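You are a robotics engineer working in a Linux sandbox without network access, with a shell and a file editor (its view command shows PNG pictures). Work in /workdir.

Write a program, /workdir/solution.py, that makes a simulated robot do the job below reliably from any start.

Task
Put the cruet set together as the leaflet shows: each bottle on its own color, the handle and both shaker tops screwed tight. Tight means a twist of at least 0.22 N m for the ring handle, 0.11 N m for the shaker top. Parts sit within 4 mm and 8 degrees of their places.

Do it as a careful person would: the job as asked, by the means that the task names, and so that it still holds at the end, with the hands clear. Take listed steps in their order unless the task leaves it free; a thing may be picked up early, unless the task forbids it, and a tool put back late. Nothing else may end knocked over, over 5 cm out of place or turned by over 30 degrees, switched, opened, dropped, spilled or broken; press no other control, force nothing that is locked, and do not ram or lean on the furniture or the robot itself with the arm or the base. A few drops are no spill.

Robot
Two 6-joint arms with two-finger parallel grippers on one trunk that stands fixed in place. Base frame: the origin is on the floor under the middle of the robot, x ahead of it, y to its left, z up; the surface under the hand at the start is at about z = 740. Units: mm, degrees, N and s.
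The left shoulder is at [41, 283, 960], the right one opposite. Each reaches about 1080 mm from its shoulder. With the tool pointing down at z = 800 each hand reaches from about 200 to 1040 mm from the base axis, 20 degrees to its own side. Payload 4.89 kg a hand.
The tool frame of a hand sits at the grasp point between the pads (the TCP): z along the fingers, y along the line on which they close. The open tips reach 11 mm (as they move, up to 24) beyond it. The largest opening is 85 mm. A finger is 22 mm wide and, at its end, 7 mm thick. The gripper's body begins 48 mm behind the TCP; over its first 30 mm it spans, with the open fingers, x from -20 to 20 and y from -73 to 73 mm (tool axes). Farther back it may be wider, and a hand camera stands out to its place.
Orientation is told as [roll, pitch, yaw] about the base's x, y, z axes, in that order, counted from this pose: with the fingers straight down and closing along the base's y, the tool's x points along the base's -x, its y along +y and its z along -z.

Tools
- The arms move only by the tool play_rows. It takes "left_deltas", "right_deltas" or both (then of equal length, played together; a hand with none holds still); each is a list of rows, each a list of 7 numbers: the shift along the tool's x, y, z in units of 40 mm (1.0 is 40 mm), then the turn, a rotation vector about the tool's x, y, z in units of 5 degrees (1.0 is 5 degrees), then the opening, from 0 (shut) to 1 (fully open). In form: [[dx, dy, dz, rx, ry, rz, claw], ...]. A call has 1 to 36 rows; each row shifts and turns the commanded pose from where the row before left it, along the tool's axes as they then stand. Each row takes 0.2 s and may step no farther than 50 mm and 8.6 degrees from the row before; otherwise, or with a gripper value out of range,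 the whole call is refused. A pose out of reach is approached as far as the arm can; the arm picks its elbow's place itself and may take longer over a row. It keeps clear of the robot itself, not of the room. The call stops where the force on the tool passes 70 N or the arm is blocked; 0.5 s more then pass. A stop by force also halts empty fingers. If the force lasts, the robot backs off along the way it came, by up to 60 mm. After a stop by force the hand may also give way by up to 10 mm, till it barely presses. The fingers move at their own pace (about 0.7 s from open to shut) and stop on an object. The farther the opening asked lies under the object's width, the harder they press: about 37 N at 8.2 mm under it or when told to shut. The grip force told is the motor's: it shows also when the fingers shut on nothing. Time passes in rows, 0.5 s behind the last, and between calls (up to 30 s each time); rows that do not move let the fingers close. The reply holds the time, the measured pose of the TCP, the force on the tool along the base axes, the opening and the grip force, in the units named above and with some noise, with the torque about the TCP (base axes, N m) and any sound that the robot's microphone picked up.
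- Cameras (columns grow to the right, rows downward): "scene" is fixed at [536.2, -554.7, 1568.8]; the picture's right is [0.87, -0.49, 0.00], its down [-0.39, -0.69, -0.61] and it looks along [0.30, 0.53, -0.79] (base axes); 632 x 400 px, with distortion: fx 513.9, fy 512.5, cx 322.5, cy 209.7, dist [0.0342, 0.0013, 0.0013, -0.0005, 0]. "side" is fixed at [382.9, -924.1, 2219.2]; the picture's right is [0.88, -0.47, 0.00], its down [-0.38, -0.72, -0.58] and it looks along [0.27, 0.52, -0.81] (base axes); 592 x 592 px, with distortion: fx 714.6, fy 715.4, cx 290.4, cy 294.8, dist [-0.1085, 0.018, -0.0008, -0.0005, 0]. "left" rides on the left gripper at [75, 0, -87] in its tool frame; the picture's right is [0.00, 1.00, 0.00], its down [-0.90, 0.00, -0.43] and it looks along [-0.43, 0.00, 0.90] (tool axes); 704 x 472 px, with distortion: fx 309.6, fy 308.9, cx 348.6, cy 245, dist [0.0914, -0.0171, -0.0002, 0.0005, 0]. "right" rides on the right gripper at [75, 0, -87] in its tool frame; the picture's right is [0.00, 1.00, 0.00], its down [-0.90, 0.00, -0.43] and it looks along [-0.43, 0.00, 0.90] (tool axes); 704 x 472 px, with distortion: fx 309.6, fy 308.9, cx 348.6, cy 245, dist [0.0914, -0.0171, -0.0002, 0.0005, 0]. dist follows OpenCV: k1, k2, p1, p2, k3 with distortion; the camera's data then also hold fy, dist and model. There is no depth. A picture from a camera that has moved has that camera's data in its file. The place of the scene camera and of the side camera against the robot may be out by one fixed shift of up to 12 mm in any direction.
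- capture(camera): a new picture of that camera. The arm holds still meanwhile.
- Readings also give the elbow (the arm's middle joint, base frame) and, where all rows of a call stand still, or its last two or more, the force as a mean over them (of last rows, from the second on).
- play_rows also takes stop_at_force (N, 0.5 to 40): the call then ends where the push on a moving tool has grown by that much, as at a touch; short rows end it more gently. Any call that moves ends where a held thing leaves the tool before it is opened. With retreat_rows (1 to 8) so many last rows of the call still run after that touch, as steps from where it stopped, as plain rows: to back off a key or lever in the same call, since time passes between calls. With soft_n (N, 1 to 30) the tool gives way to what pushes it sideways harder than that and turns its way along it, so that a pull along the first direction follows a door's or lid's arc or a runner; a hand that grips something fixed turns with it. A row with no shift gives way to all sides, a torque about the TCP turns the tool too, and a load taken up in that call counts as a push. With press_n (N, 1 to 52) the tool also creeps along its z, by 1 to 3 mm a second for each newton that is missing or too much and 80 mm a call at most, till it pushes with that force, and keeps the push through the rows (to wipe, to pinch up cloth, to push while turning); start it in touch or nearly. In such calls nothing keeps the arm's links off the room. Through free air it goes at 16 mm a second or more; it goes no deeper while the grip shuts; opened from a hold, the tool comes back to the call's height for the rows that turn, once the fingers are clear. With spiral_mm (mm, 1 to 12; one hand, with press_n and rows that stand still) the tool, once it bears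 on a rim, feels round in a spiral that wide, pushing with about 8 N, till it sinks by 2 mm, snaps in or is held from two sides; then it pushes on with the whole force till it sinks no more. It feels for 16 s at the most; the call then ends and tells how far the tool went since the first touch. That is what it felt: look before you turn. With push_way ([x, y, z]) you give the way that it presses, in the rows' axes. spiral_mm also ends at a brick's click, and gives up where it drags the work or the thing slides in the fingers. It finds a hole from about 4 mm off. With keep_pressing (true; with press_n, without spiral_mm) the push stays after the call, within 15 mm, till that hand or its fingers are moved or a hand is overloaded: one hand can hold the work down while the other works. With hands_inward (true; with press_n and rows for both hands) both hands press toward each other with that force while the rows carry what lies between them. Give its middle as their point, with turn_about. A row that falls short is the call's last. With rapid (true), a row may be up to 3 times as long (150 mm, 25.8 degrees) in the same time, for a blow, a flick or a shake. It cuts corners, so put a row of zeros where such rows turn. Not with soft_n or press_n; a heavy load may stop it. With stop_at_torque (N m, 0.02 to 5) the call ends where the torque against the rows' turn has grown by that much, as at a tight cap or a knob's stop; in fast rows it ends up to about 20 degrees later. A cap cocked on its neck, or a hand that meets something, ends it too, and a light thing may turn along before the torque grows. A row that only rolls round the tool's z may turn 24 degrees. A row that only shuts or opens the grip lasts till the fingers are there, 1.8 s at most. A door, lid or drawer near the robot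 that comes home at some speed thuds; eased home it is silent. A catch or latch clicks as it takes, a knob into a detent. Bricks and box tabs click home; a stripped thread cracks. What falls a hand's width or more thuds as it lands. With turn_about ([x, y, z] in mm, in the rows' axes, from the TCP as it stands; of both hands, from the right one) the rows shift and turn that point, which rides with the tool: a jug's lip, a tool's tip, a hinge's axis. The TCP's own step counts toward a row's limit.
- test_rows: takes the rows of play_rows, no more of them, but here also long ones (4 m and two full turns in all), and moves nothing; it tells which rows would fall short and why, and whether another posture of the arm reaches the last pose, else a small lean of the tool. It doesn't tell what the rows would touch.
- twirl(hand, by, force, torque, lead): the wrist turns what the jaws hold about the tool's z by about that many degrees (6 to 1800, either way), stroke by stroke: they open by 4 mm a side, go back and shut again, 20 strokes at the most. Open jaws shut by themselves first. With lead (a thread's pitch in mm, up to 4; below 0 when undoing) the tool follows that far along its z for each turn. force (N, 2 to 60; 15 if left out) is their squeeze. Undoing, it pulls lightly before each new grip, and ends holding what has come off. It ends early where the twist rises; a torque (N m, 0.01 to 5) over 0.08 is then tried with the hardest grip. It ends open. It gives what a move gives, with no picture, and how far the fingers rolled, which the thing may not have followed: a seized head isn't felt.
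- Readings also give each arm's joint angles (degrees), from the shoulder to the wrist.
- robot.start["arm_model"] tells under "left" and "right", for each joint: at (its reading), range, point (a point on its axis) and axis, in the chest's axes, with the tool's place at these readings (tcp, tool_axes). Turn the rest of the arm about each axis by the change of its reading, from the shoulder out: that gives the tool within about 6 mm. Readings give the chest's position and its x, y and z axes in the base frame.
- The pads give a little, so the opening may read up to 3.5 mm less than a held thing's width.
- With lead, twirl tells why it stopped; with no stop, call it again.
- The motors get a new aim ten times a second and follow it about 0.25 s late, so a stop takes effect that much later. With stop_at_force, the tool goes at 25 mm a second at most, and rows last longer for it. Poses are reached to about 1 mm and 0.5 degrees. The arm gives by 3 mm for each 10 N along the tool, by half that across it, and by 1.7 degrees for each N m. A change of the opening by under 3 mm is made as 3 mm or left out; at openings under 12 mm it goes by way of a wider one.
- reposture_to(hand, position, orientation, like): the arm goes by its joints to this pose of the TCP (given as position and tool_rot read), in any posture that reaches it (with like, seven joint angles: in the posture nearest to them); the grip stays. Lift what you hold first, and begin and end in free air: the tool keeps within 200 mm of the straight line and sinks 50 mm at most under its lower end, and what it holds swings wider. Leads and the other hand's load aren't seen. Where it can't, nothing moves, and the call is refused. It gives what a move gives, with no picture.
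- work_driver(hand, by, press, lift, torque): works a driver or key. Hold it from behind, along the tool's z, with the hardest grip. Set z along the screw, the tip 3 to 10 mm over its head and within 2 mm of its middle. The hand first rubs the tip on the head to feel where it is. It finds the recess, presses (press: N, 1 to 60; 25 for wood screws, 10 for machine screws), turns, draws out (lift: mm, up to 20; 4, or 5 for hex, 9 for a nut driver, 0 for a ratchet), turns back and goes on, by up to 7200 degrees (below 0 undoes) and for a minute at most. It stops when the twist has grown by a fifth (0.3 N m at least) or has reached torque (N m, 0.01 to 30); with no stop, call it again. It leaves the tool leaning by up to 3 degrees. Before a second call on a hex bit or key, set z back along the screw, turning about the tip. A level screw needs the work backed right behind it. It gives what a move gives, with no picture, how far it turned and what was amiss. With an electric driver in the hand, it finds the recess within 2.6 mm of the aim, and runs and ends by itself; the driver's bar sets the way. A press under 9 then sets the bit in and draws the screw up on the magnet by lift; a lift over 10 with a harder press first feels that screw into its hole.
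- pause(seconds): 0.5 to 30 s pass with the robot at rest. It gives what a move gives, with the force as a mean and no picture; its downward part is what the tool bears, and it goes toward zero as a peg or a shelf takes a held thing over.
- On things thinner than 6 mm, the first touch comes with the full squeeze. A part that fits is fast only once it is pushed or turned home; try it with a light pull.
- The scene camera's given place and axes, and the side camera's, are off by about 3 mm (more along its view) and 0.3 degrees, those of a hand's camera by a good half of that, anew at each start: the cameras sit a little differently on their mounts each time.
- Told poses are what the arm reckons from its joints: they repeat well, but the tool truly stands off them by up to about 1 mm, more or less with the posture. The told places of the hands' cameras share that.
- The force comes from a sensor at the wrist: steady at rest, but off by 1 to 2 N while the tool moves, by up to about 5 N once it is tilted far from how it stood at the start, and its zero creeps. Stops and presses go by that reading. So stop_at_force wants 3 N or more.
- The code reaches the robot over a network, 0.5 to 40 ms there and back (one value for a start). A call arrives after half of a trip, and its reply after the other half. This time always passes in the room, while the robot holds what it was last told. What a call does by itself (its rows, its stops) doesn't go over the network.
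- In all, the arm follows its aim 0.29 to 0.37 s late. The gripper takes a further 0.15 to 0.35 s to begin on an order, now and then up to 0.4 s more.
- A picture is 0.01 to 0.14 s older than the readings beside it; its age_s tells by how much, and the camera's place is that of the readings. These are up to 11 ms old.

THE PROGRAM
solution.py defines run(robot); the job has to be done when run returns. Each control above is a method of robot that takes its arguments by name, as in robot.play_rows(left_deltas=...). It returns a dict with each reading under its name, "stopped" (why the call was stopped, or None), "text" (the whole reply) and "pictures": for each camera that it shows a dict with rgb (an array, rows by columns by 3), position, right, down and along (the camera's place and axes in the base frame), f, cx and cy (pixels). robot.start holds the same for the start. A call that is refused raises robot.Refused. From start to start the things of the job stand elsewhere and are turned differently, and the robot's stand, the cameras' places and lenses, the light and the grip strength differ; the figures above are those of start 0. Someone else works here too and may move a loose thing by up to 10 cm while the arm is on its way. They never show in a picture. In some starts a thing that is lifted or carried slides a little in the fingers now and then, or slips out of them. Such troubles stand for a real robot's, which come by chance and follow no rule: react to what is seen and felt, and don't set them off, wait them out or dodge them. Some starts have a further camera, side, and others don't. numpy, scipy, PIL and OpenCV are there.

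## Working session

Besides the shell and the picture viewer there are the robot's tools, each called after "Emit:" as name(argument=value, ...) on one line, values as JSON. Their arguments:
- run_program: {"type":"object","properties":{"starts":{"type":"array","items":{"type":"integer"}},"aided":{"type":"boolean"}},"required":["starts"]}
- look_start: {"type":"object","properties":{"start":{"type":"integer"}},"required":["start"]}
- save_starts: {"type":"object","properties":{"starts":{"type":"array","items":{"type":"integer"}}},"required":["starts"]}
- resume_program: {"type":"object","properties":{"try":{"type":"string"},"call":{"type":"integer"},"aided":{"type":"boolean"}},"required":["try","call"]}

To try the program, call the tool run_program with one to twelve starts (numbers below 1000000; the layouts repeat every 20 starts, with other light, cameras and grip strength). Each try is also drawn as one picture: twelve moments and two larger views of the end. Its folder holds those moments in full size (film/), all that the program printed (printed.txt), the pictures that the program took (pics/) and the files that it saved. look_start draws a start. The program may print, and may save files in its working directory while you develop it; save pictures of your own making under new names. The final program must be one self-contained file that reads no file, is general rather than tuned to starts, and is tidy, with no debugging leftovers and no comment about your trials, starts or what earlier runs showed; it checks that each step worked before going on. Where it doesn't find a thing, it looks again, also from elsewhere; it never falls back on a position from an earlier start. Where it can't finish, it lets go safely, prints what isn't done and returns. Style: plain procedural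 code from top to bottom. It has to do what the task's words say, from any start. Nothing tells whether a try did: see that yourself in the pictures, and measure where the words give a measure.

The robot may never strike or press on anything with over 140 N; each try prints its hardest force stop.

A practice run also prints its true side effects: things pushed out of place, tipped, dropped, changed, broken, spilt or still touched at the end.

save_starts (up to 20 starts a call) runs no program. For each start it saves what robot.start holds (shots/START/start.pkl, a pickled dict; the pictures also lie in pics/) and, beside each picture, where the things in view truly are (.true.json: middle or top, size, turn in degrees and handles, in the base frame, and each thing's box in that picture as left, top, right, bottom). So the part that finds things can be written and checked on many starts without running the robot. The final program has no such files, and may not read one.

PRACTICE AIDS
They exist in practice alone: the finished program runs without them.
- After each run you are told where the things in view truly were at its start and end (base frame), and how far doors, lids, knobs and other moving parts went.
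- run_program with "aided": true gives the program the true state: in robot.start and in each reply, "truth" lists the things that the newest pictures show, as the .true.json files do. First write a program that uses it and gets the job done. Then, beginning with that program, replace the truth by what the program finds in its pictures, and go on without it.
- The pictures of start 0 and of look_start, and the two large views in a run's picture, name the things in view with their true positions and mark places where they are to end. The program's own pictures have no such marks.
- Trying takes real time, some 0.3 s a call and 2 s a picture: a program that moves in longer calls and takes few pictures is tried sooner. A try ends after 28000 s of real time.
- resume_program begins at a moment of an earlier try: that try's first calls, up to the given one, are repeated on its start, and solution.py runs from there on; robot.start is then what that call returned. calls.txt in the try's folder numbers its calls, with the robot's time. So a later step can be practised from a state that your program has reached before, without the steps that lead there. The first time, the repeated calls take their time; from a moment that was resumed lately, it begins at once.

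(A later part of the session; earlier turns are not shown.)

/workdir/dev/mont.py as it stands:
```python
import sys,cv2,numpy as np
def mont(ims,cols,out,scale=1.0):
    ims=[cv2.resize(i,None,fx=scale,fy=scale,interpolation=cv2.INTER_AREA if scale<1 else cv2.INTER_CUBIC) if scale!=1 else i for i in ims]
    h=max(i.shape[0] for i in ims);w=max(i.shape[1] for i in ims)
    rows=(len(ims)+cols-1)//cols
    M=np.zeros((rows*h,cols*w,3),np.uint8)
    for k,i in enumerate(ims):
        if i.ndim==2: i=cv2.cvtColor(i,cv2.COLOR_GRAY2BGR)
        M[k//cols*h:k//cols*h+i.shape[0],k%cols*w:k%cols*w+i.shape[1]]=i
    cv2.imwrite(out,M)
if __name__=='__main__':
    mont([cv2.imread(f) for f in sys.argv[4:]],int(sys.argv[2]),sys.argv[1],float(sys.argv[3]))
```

View /workdir/dev/m1.png

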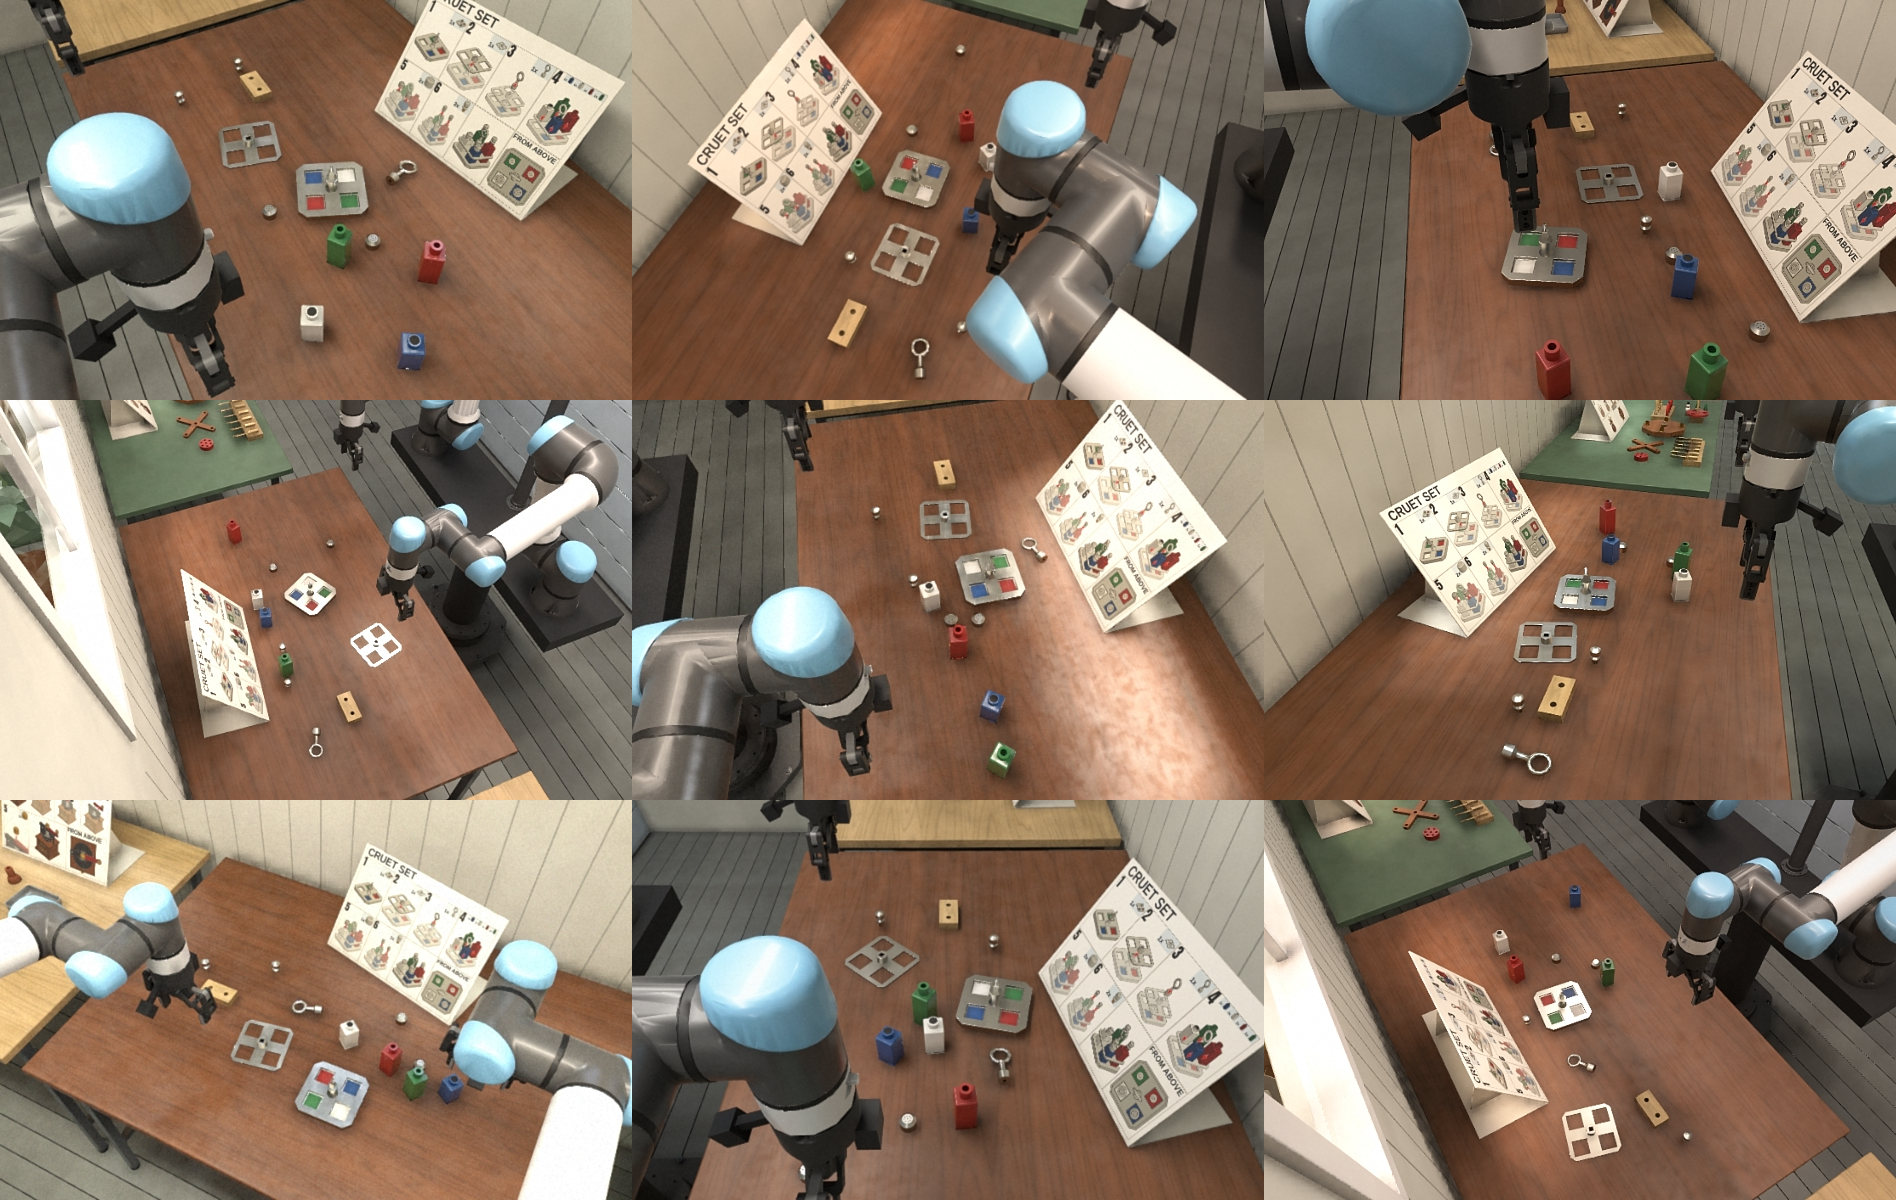

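View /workdir/dev/m2.png

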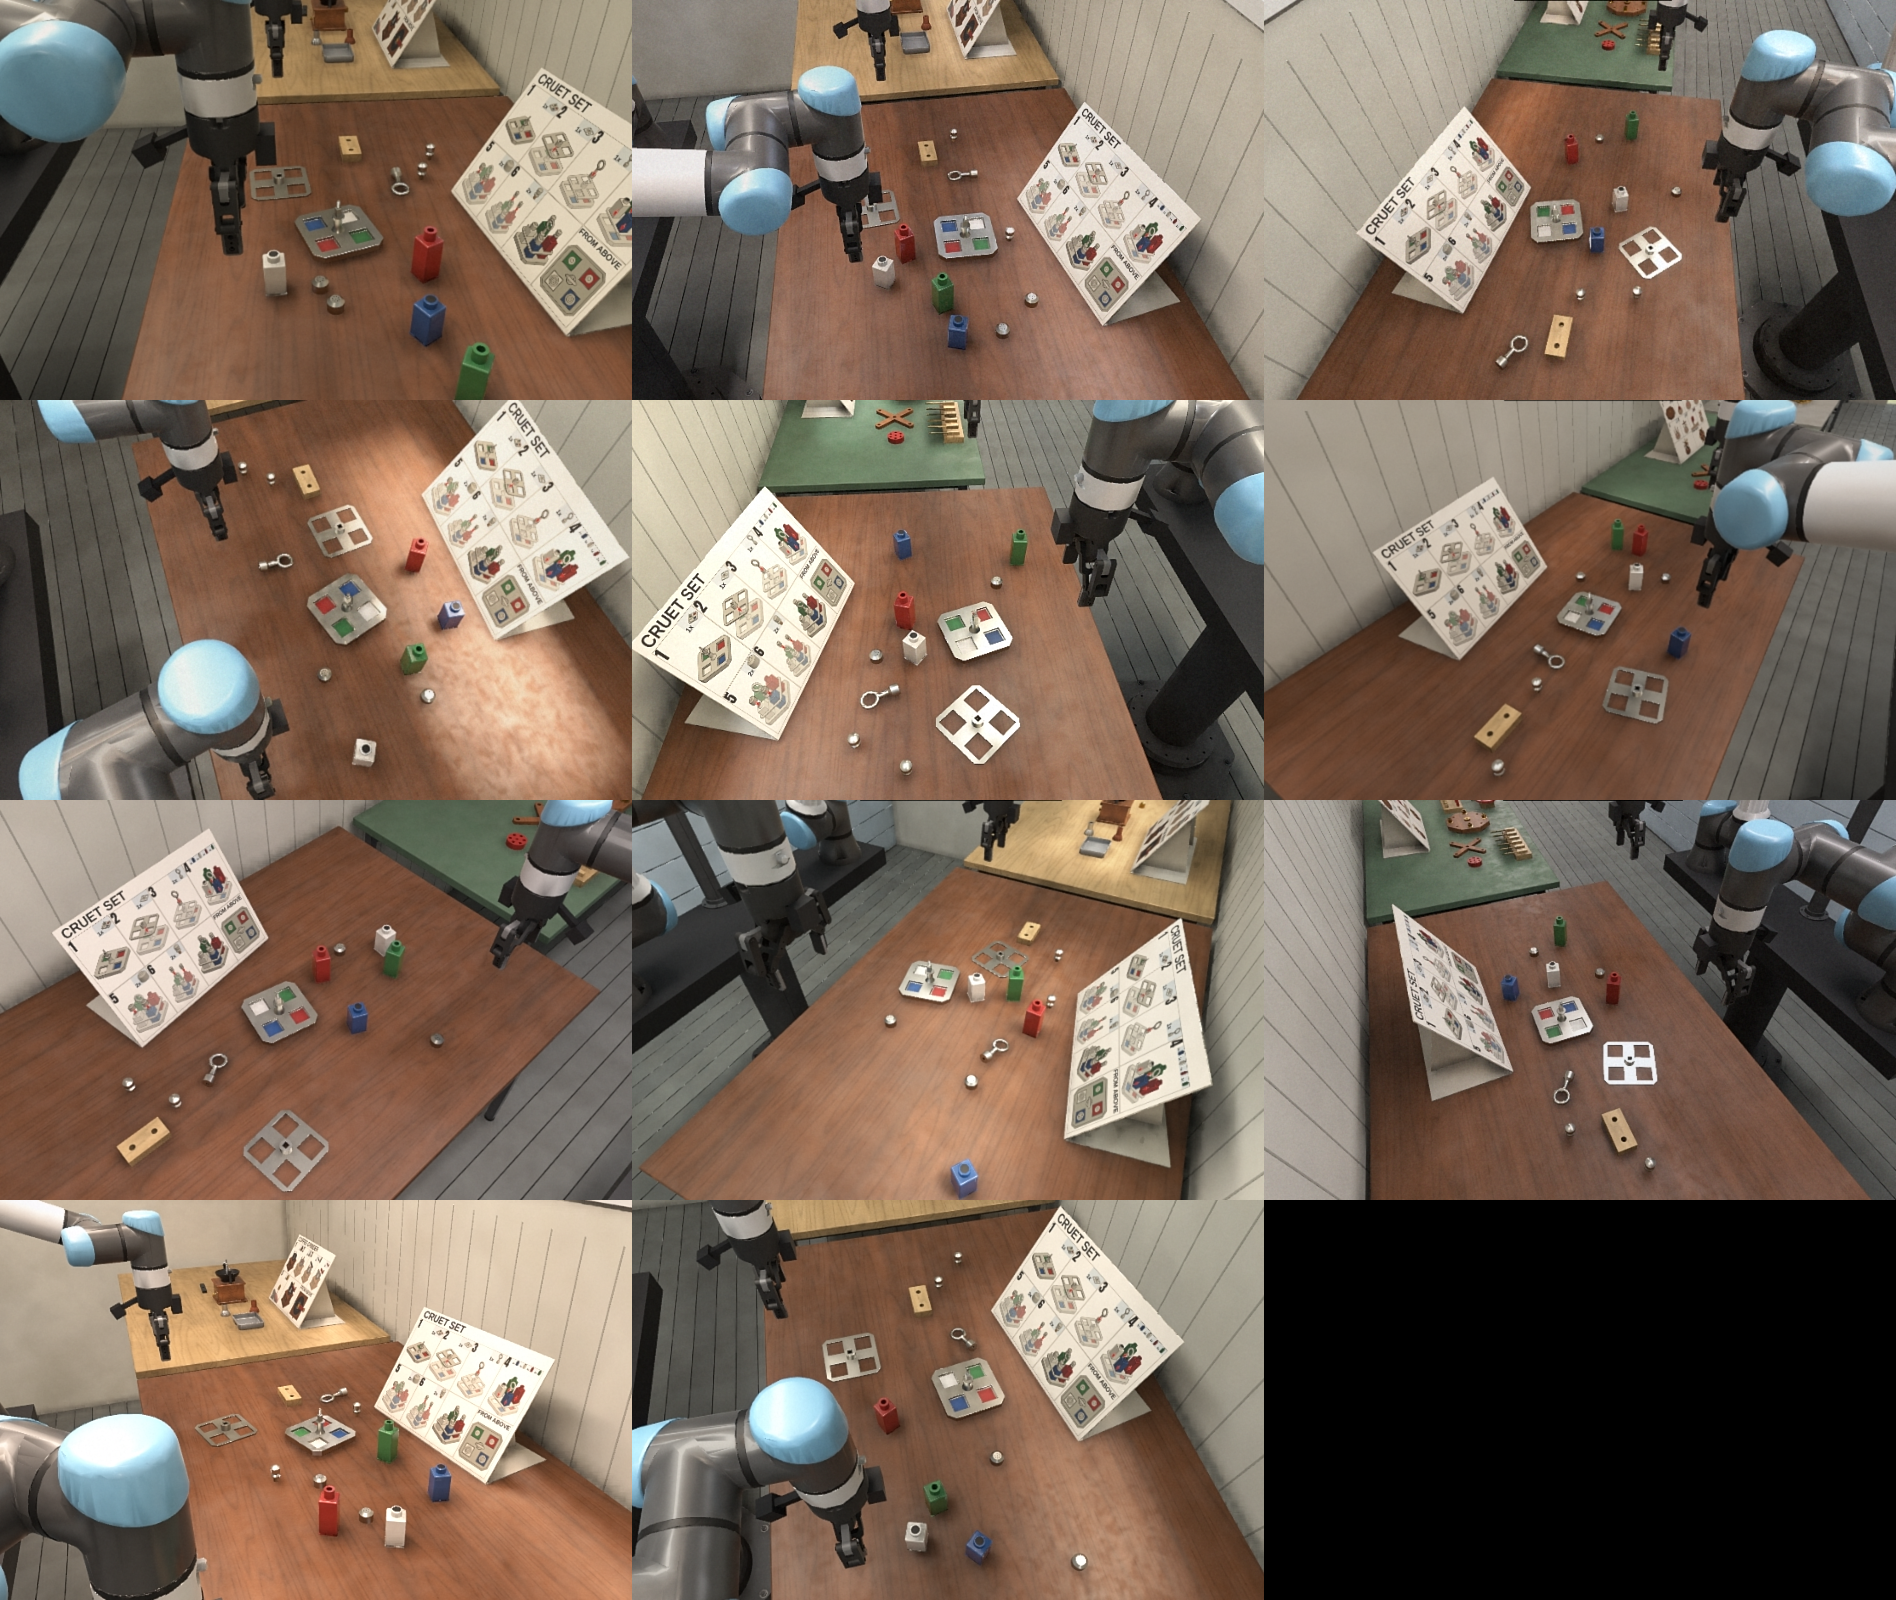

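```bash
cd /workdir; cat > dev/lib0.py <<'E'
import numpy as np, cv2, pickle, time
from scipy.spatial.transform import Rotation as Rot
R0=np.diag([-1.,1,-1])
def ori(r,p,y): return Rot.from_euler('xyz',[r,p,y],degrees=True).as_matrix()@R0
def rpy(R): return Rot.from_matrix(R@R0).as_euler('xyz',degrees=True)
def rotv(v): return Rot.from_rotvec(v,degrees=True).as_matrix()
def RZ(a): return rotv([0,0,a])
def RY(a): return rotv([0,a,0])
def RX(a): return rotv([a,0,0])
S={}
def init(robot):
    S['robot']=robot; S['r']=robot.start; S['grip']={'left':1.,'right':1.}; S['n']=0
def pose(h):
    r=S['r']; return np.array(r[h+'_position']),ori(*r[h+'_tool_rot'])
def rows_to(p,R,p1,R1,g,step=40,astep=8):
    dv=Rot.from_matrix(R.T@R1).as_rotvec(degrees=True)
    n=max(1,int(np.ceil(max(np.linalg.norm(p1-p)/step,np.linalg.norm(dv)/astep))))
    out=[]
    for i in range(n):
        Ri=R@rotv(dv*i/n)
        out.append([float(x) for x in [*(Ri.T@(p1-p)/n/40),*(dv/n/5),g]])
    return out
def play(h,rows,**kw):
    for i in range(0,len(rows),36):
        S['r']=S['robot'].play_rows(**{h+'_deltas':rows[i:i+36]},**kw)
        if S['r']['stopped']: print('STOP',S['r']['stopped']); break
    return S['r']
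def move(h,p1,R1=None,g=None,step=40,astep=8,**kw):
    p,R=pose(h)
    if R1 is None: R1=R
    if g is not None: S['grip'][h]=g
    r=play(h,rows_to(p,R,np.array(p1,float),R1,S['grip'][h],step,astep),**kw)
    q,Q=pose(h)
    print(h,'move err',np.round(q-p1,1),round(np.linalg.norm(Rot.from_matrix(Q.T@R1).as_rotvec(degrees=True)),2),'F',r[h+'_ft_force'],'w',r[h+'_gripper_width'],r[h+'_joint angles'],r['clock'])
    return r
def shot(cam,name):
    r=S['robot'].capture(camera=cam)
    pic=r['pictures'][cam]
    pickle.dump((pic,{k:v for k,v in r.items() if k!='pictures'}),open(f'{name}.pkl','wb'))
    return pic
E
cat > dev/explore1.py <<'E'
def run(robot):
    init(robot)
    r=move('left',[800,250,1000],ori(0,-20,0))
    print(r['text']); print(r.keys(), r['pictures'].keys())
    shot('left','a0')
    move('left',[960,200,980],ori(0,-35,0)); shot('left','a1')
    move('left',[1000,130,960],ori(0,-40,0)); shot('left','a2')
    move('left',[700,300,1000],ori(0,0,0))
    move('right',[960,-100,980],ori(0,-35,0)); shot('right','a3')
    move('right',[990,-30,960],ori(0,-45,0)); shot('right','a4')
    move('right',[700,-300,1000],ori(0,0,0))
    move('left',[779,239,900],ori(0,0,0)); shot('left','b0')
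    move('left',[779,239,800],ori(0,0,0)); shot('left','b1')
    move('left',[779,239,950],ori(0,0,0))
    move('left',[860,30,900],ori(0,0,0)); shot('left','b2')
    move('left',[860,30,850],ori(0,0,0)); shot('left','b3')
    move('left',[800,250,1000],ori(0,0,0))
    move('left',[693,439,810],ori(0,0,0)); shot('left','b4')
    r=robot.capture(camera='left'); print(r['text']); print(r.keys())
E
cat dev/lib0.py dev/explore1.py > solution.py
```

```text
(no output)
```

Emit:
run_program(starts=[0], aided=true)

```text
start 0: the program ran to its end; ended at 27 s after 25 calls; force stops 0; side effects: none; picture: runs/002_start0/film.png
truly, at the start (base frame, mm): cruet stand base middle [868.0, 26.0, 782.0], turned 155.0 degrees; bottle frame middle [779.0, 239.0, 750.0], turned -106.0 degrees; oil cruet middle [801.0, -121.0, 790.0], turned -145.0 degrees; cruet stopper middle [863.0, 486.0, 760.0], turned 53.0 degrees; vinegar cruet middle [927.0, -230.0, 790.0], turned 51.0 degrees; cruet stopper middle [693.0, 439.0, 760.0], turned 51.0 degrees; salt shaker middle [689.0, -225.0, 779.0], turned 149.0 degrees; pepper shaker middle [803.0, -344.0, 779.0], turned 147.0 degrees; ring handle middle [1026.0, -2.0, 749.0], turned 107.0 degrees; shaker top middle [874.0, -124.0, 751.0], turned 136.0 degrees; shaker top middle [733.0, 38.0, 751.0], turned 60.0 degrees
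truly, at the end (base frame, mm): cruet stand base middle [868.0, 26.0, 782.0], turned 155.0 degrees; bottle frame middle [779.0, 239.0, 750.0], turned -106.0 degrees; oil cruet middle [801.0, -121.0, 790.0], turned -145.0 degrees; cruet stopper middle [863.0, 486.0, 760.0], turned 53.0 degrees; vinegar cruet middle [927.0, -230.0, 790.0], turned 51.0 degrees; cruet stopper middle [693.0, 439.0, 760.0], turned 51.0 degrees; salt shaker middle [689.0, -225.0, 779.0], turned 149.0 degrees; pepper shaker middle [803.0, -344.0, 779.0], turned 147.0 degrees; ring handle middle [1026.0, -2.0, 749.0], turned 107.0 degrees; shaker top middle [874.0, -124.0, 751.0], turned 136.0 degrees; shaker top middle [733.0, 38.0, 751.0], turned 60.0 degrees; stopper holder middle [870.0, 400.0, 751.0], turned -90.0 degrees
 0.1
left_joint angles: [3.1, 28.9, 0.0, 82.0, 130.7, 91.1, 2.9]
left_elbow: [265.0, 402.1, 1332.1]
right_position: [521.6, -300.7, 1045.5]
right_tool_rot: [-0.1, -0.1, 0.0]
right_ft_force: [0.2, -0.3, 0.3]
right_torque: [0.03, 0.03, 0.0]
right_gripper_width: 85.2
right_finger_force: 0.0
right_joint angles: [-1.8, -3.0, 0.0, 107.3, 104.4, 90.1, -1.8]
right_elbow: [38.0, -412.0, 1383.9]
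left joints allow a turn about the tool's z of: [170.0, -170.0]
chest position: [-0.2, -0.0, 960.1]
chest axes: [[1.0, -0.0001, 0.0], [0.0001, 1.0, 0.0001], [0.0, -0.0001, 1.0]]
dict_keys(['stopped', 'text', 'clock', 'left_position', 'left_tool_rot', 'left_ft_force', 'left_torque', 'left_gripper_width', 'left_finger_force', 'left_joint angles', 'left_elbow', 'right_position', 'right_tool_rot', 'right_ft_force', 'right_torque', 'right_gripper_width', 'right_finger_force', 'right_joint angles', 'right_elbow', "left joints allow a turn about the tool's z of", 'chest position', 'chest axes', 'truth', 'pictures']) dict_keys([])
left move err [-0.3 -1.1  1.5] 0.14 F [-0.4, -1.7, -0.4] w 85.2 [6.4, 49.6, 0.0, 57.0, 141.3, 93.7, 5.4] 4.0
left move err [ 0.6  0.7 -0.9] 0.4 F [-0.4, -1.1, -0.8] w 85.2 [11.1, 59.9, 0.0, 43.7, 143.2, 97.5, 8.5] 5.4
left move err [ 0.6  0.9 -0.7] 0.57 F [0.2, 0.1, -0.4] w 85.2 [-1.5, 22.2, 0.0, 84.6, 107.1, 89.6, -1.6] 7.9
right move err [-0.4 -0.2  0.3] 0.43 F [0.1, 0.4, 1.4] w 85.2 [13.4, 55.1, 0.0, 46.6, 135.6, 97.6, 11.3] 11.3
right move err [0.  0.  0.2] 0.33 F [0.4, 0.3, 1.6] w 85.2 [18.2, 65.1, 0.0, 36.2, 145.1, 103.0, 13.0] 12.4
right move err [ 0.8 -0.9 -0.6] 0.66 F [0.5, 0.0, 0.0] w 85.2 [-1.4, 22.1, 0.0, 84.6, 107.2, 89.7, -1.7] 15.1
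left move err [-0.6 -0.1 -0.4] 0.32 F [-0.2, 0.7, 0.2] w 85.2 [3.7, 38.9, 0.0, 73.3, 112.0, 90.0, 3.6] 16.6
left move err [0.5 0.6 0.3] 0.22 F [-0.2, 0.3, 0.4] w 85.2 [3.7, 45.4, 0.0, 77.9, 123.2, 90.0, 3.5] 17.8
left move err [-1.4  0.4 -0.3] 0.17 F [0.0, 0.4, -0.2] w 85.2 [3.7, 36.3, 0.0, 70.2, 106.6, 90.0, 3.6] 19.3
left move err [ 1.8 -0.5 -1.4] 0.5 F [-0.2, 0.8, -0.5] w 85.2 [17.4, 66.7, 0.0, 21.4, 88.0, 90.3, 17.8] 21.2
left move err [-0.6 -0.3  1.5] 0.35 F [-0.1, 0.1, 0.3] w 85.2 [17.4, 66.3, 0.0, 29.3, 95.7, 90.2, 17.2] 22.2
left move err [ 0.3  1.2 -2.1] 0.45 F [0.1, -0.1, -0.4] w 85.2 [2.6, 37.6, 0.0, 60.7, 98.3, 89.6, 2.4] 24.3
left move err [-0.7 -0.4  0.8] 0.33 F [0.0, 0.3, 0.1] w 85.2 [-14.0, 32.6, 0.0, 99.9, 132.7, 89.9, -13.7] 26.6
taken
dict_keys(['stopped', 'text', 'taken', 'truth', 'pictures'])
```

```bash
cd /workdir; ls -R runs/002_start0; cat runs/002_start0/calls.txt; head -30 runs/002_start0/printed.txt
```

```text
runs/002_start0:
a0.pkl
a1.pkl
a2.pkl
a3.pkl
a4.pkl
b0.pkl
b1.pkl
b2.pkl
b3.pkl
b4.pkl
calls.txt
film
film.png
pics
printed.txt
solution.py

runs/002_start0/film:
00_0s.png
01_0s.png
02_5s.png
03_5s.png
04_11s.png
05_11s.png
06_17s.png
07_17s.png
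08_22s.png
09_22s.png
10_27s.png
11_27s.png

runs/002_start0/pics:
000_left.json
000_left.png
000_right.json
000_right.png
000_scene.json
000_scene.png
000_side.json
000_side.png
002_left.json
002_left.png
004_left.json
004_left.png
007_left.json
007_left.png
011_right.json
011_right.png
013_right.json
013_right.png
017_left.json
017_left.png
019_left.json
019_left.png
022_left.json
022_left.png
025_left.json
025_left.png
028_left.json
028_left.png
029_left.json
029_left.png
1 2.3 s play_rows
2 2.3 s capture
3 4.0 s play_rows
4 4.0 s capture
5 5.4 s play_rows
6 5.4 s capture
7 7.9 s play_rows
8 11.3 s play_rows
9 11.3 s capture
10 12.4 s play_rows
11 12.5 s capture
12 15.1 s play_rows
13 16.6 s play_rows
14 16.6 s capture
15 17.8 s play_rows
16 17.9 s capture
17 19.3 s play_rows
18 21.2 s play_rows
19 21.2 s capture
20 22.2 s play_rows
21 22.2 s capture
22 24.3 s play_rows
23 26.6 s play_rows
24 26.6 s capture
25 26.6 s capture
left move err [-0.2  0.6 -0.7] 0.1 F [-0.1, -0.7, -0.6] w 85.2 [3.1, 28.9, 0.0, 82.0, 130.7, 91.1, 2.9] 2.3
clock: 2.3
left_position: [799.8, 250.6, 999.3]
left_tool_rot: [0.0, -19.9, 0.0]
left_ft_force: [-0.1, -0.7, -0.6]
left_torque: [0.07, -0.05, 0.0]
left_gripper_width: 85.2
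left_finger_force: 0.1
left_joint angles: [3.1, 28.9, 0.0, 82.0, 130.7, 91.1, 2.9]
left_elbow: [265.0, 402.1, 1332.1]
right_position: [521.6, -300.7, 1045.5]
right_tool_rot: [-0.1, -0.1, 0.0]
right_ft_force: [0.2, -0.3, 0.3]
right_torque: [0.03, 0.03, 0.0]
right_gripper_width: 85.2
right_finger_force: 0.0
right_joint angles: [-1.8, -3.0, 0.0, 107.3, 104.4, 90.1, -1.8]
right_elbow: [38.0, -412.0, 1383.9]
left joints allow a turn about the tool's z of: [170.0, -170.0]
chest position: [-0.2, -0.0, 960.1]
chest axes: [[1.0, -0.0001, 0.0], [0.0001, 1.0, 0.0001], [0.0, -0.0001, 1.0]]
dict_keys(['stopped', 'text', 'clock', 'left_position', 'left_tool_rot', 'left_ft_force', 'left_torque', 'left_gripper_width', 'left_finger_force', 'left_joint angles', 'left_elbow', 'right_position', 'right_tool_rot', 'right_ft_force', 'right_torque', 'right_gripper_width', 'right_finger_force', 'right_joint angles', 'right_elbow', "left joints allow a turn about the tool's z of", 'chest position', 'chest axes', 'truth', 'pictures']) dict_keys([])
left move err [-0.3 -1.1  1.5] 0.14 F [-0.4, -1.7, -0.4] w 85.2 [6.4, 49.6, 0.0, 57.0, 141.3, 93.7, 5.4] 4.0
left move err [ 0.6  0.7 -0.9] 0.4 F [-0.4, -1.1, -0.8] w 85.2 [11.1, 59.9, 0.0, 43.7, 143.2, 97.5, 8.5] 5.4
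left move err [ 0.6  0.9 -0.7] 0.57 F [0.2, 0.1, -0.4] w 85.2 [-1.5, 22.2, 0.0, 84.6, 107.1, 89.6, -1.6] 7.9
right move err [-0.4 -0.2  0.3] 0.43 F [0.1, 0.4, 1.4] w 85.2 [13.4, 55.1, 0.0, 46.6, 135.6, 97.6, 11.3] 11.3
right move err [0.  0.  0.2] 0.33 F [0.4, 0.3, 1.6] w 85.2 [18.2, 65.1, 0.0, 36.2, 145.1, 103.0, 13.0] 12.4
right move err [ 0.8 -0.9 -0.6] 0.66 F [0.5, 0.0, 0.0] w 85.2 [-1.4, 22.1, 0.0, 84.6, 107.2, 89.7, -1.7] 15.1
left move err [-0.6 -0.1 -0.4] 0.32 F [-0.2, 0.7, 0.2] w 85.2 [3.7, 38.9, 0.0, 73.3, 112.0, 90.0, 3.6] 16.6
left move err [0.5 0.6 0.3] 0.22 F [-0.2, 0.3, 0.4] w 85.2 [3.7, 45.4, 0.0, 77.9, 123.2, 90.0, 3.5] 17.8
```

View /workdir/runs/002_start0/film.png

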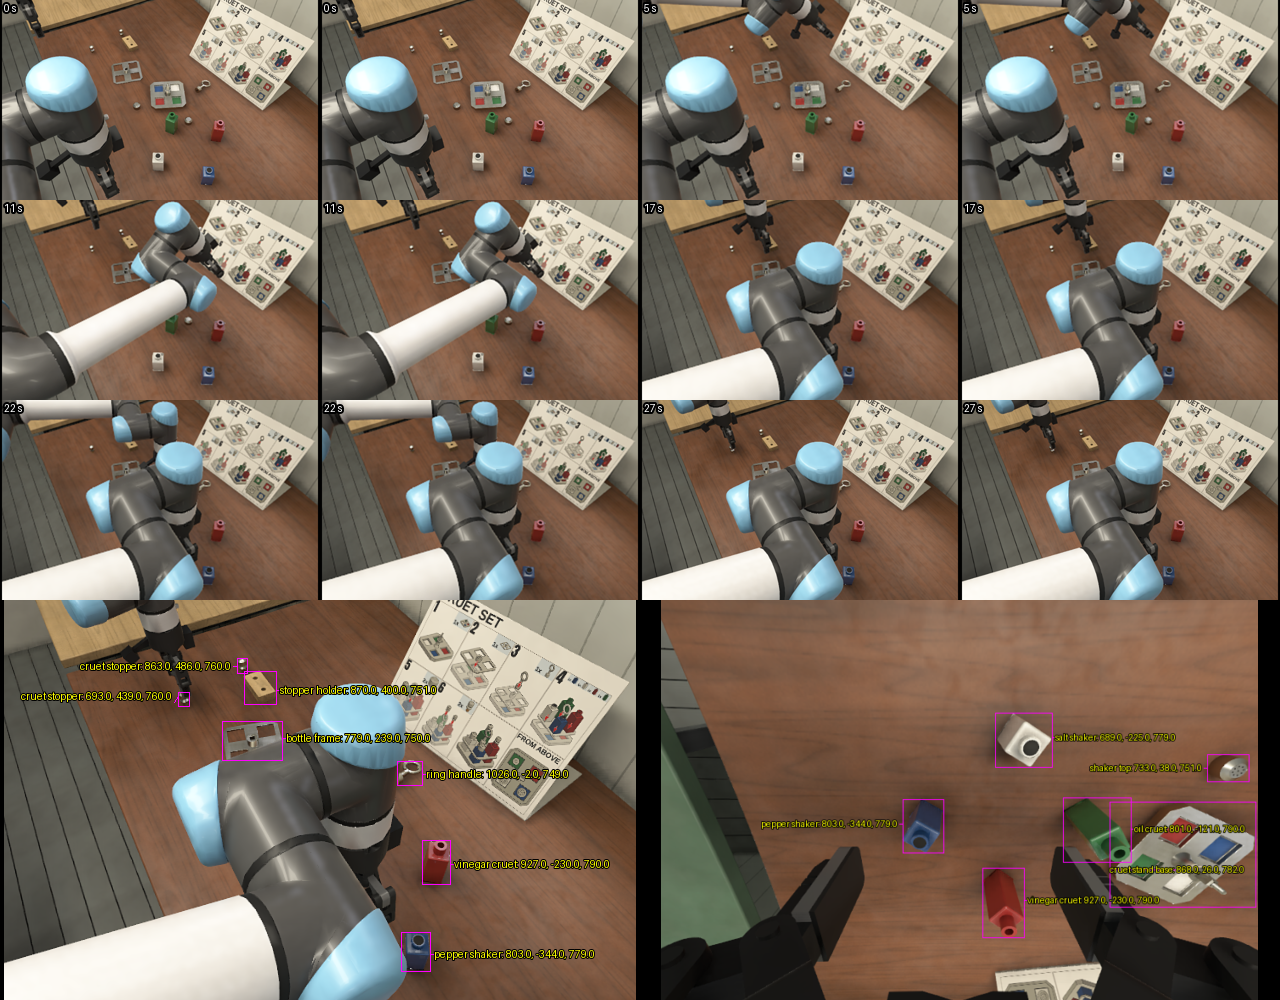

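```bash
cd /workdir; python - <<'E'
import cv2,sys
sys.path.insert(0,'dev')
from mont import mont
P='runs/002_start0/pics/'
mont([cv2.imread(P+n+'.png')[::-1,::-1].copy() for n in ['004_left','007_left','011_right','013_right']],2,'dev/m1.png',1.4)
mont([cv2.imread(P+n+'.png') for n in ['017_left','019_left','025_left','028_left']],2,'dev/m2.png',1.4)
E
```

```text
(no output)
```

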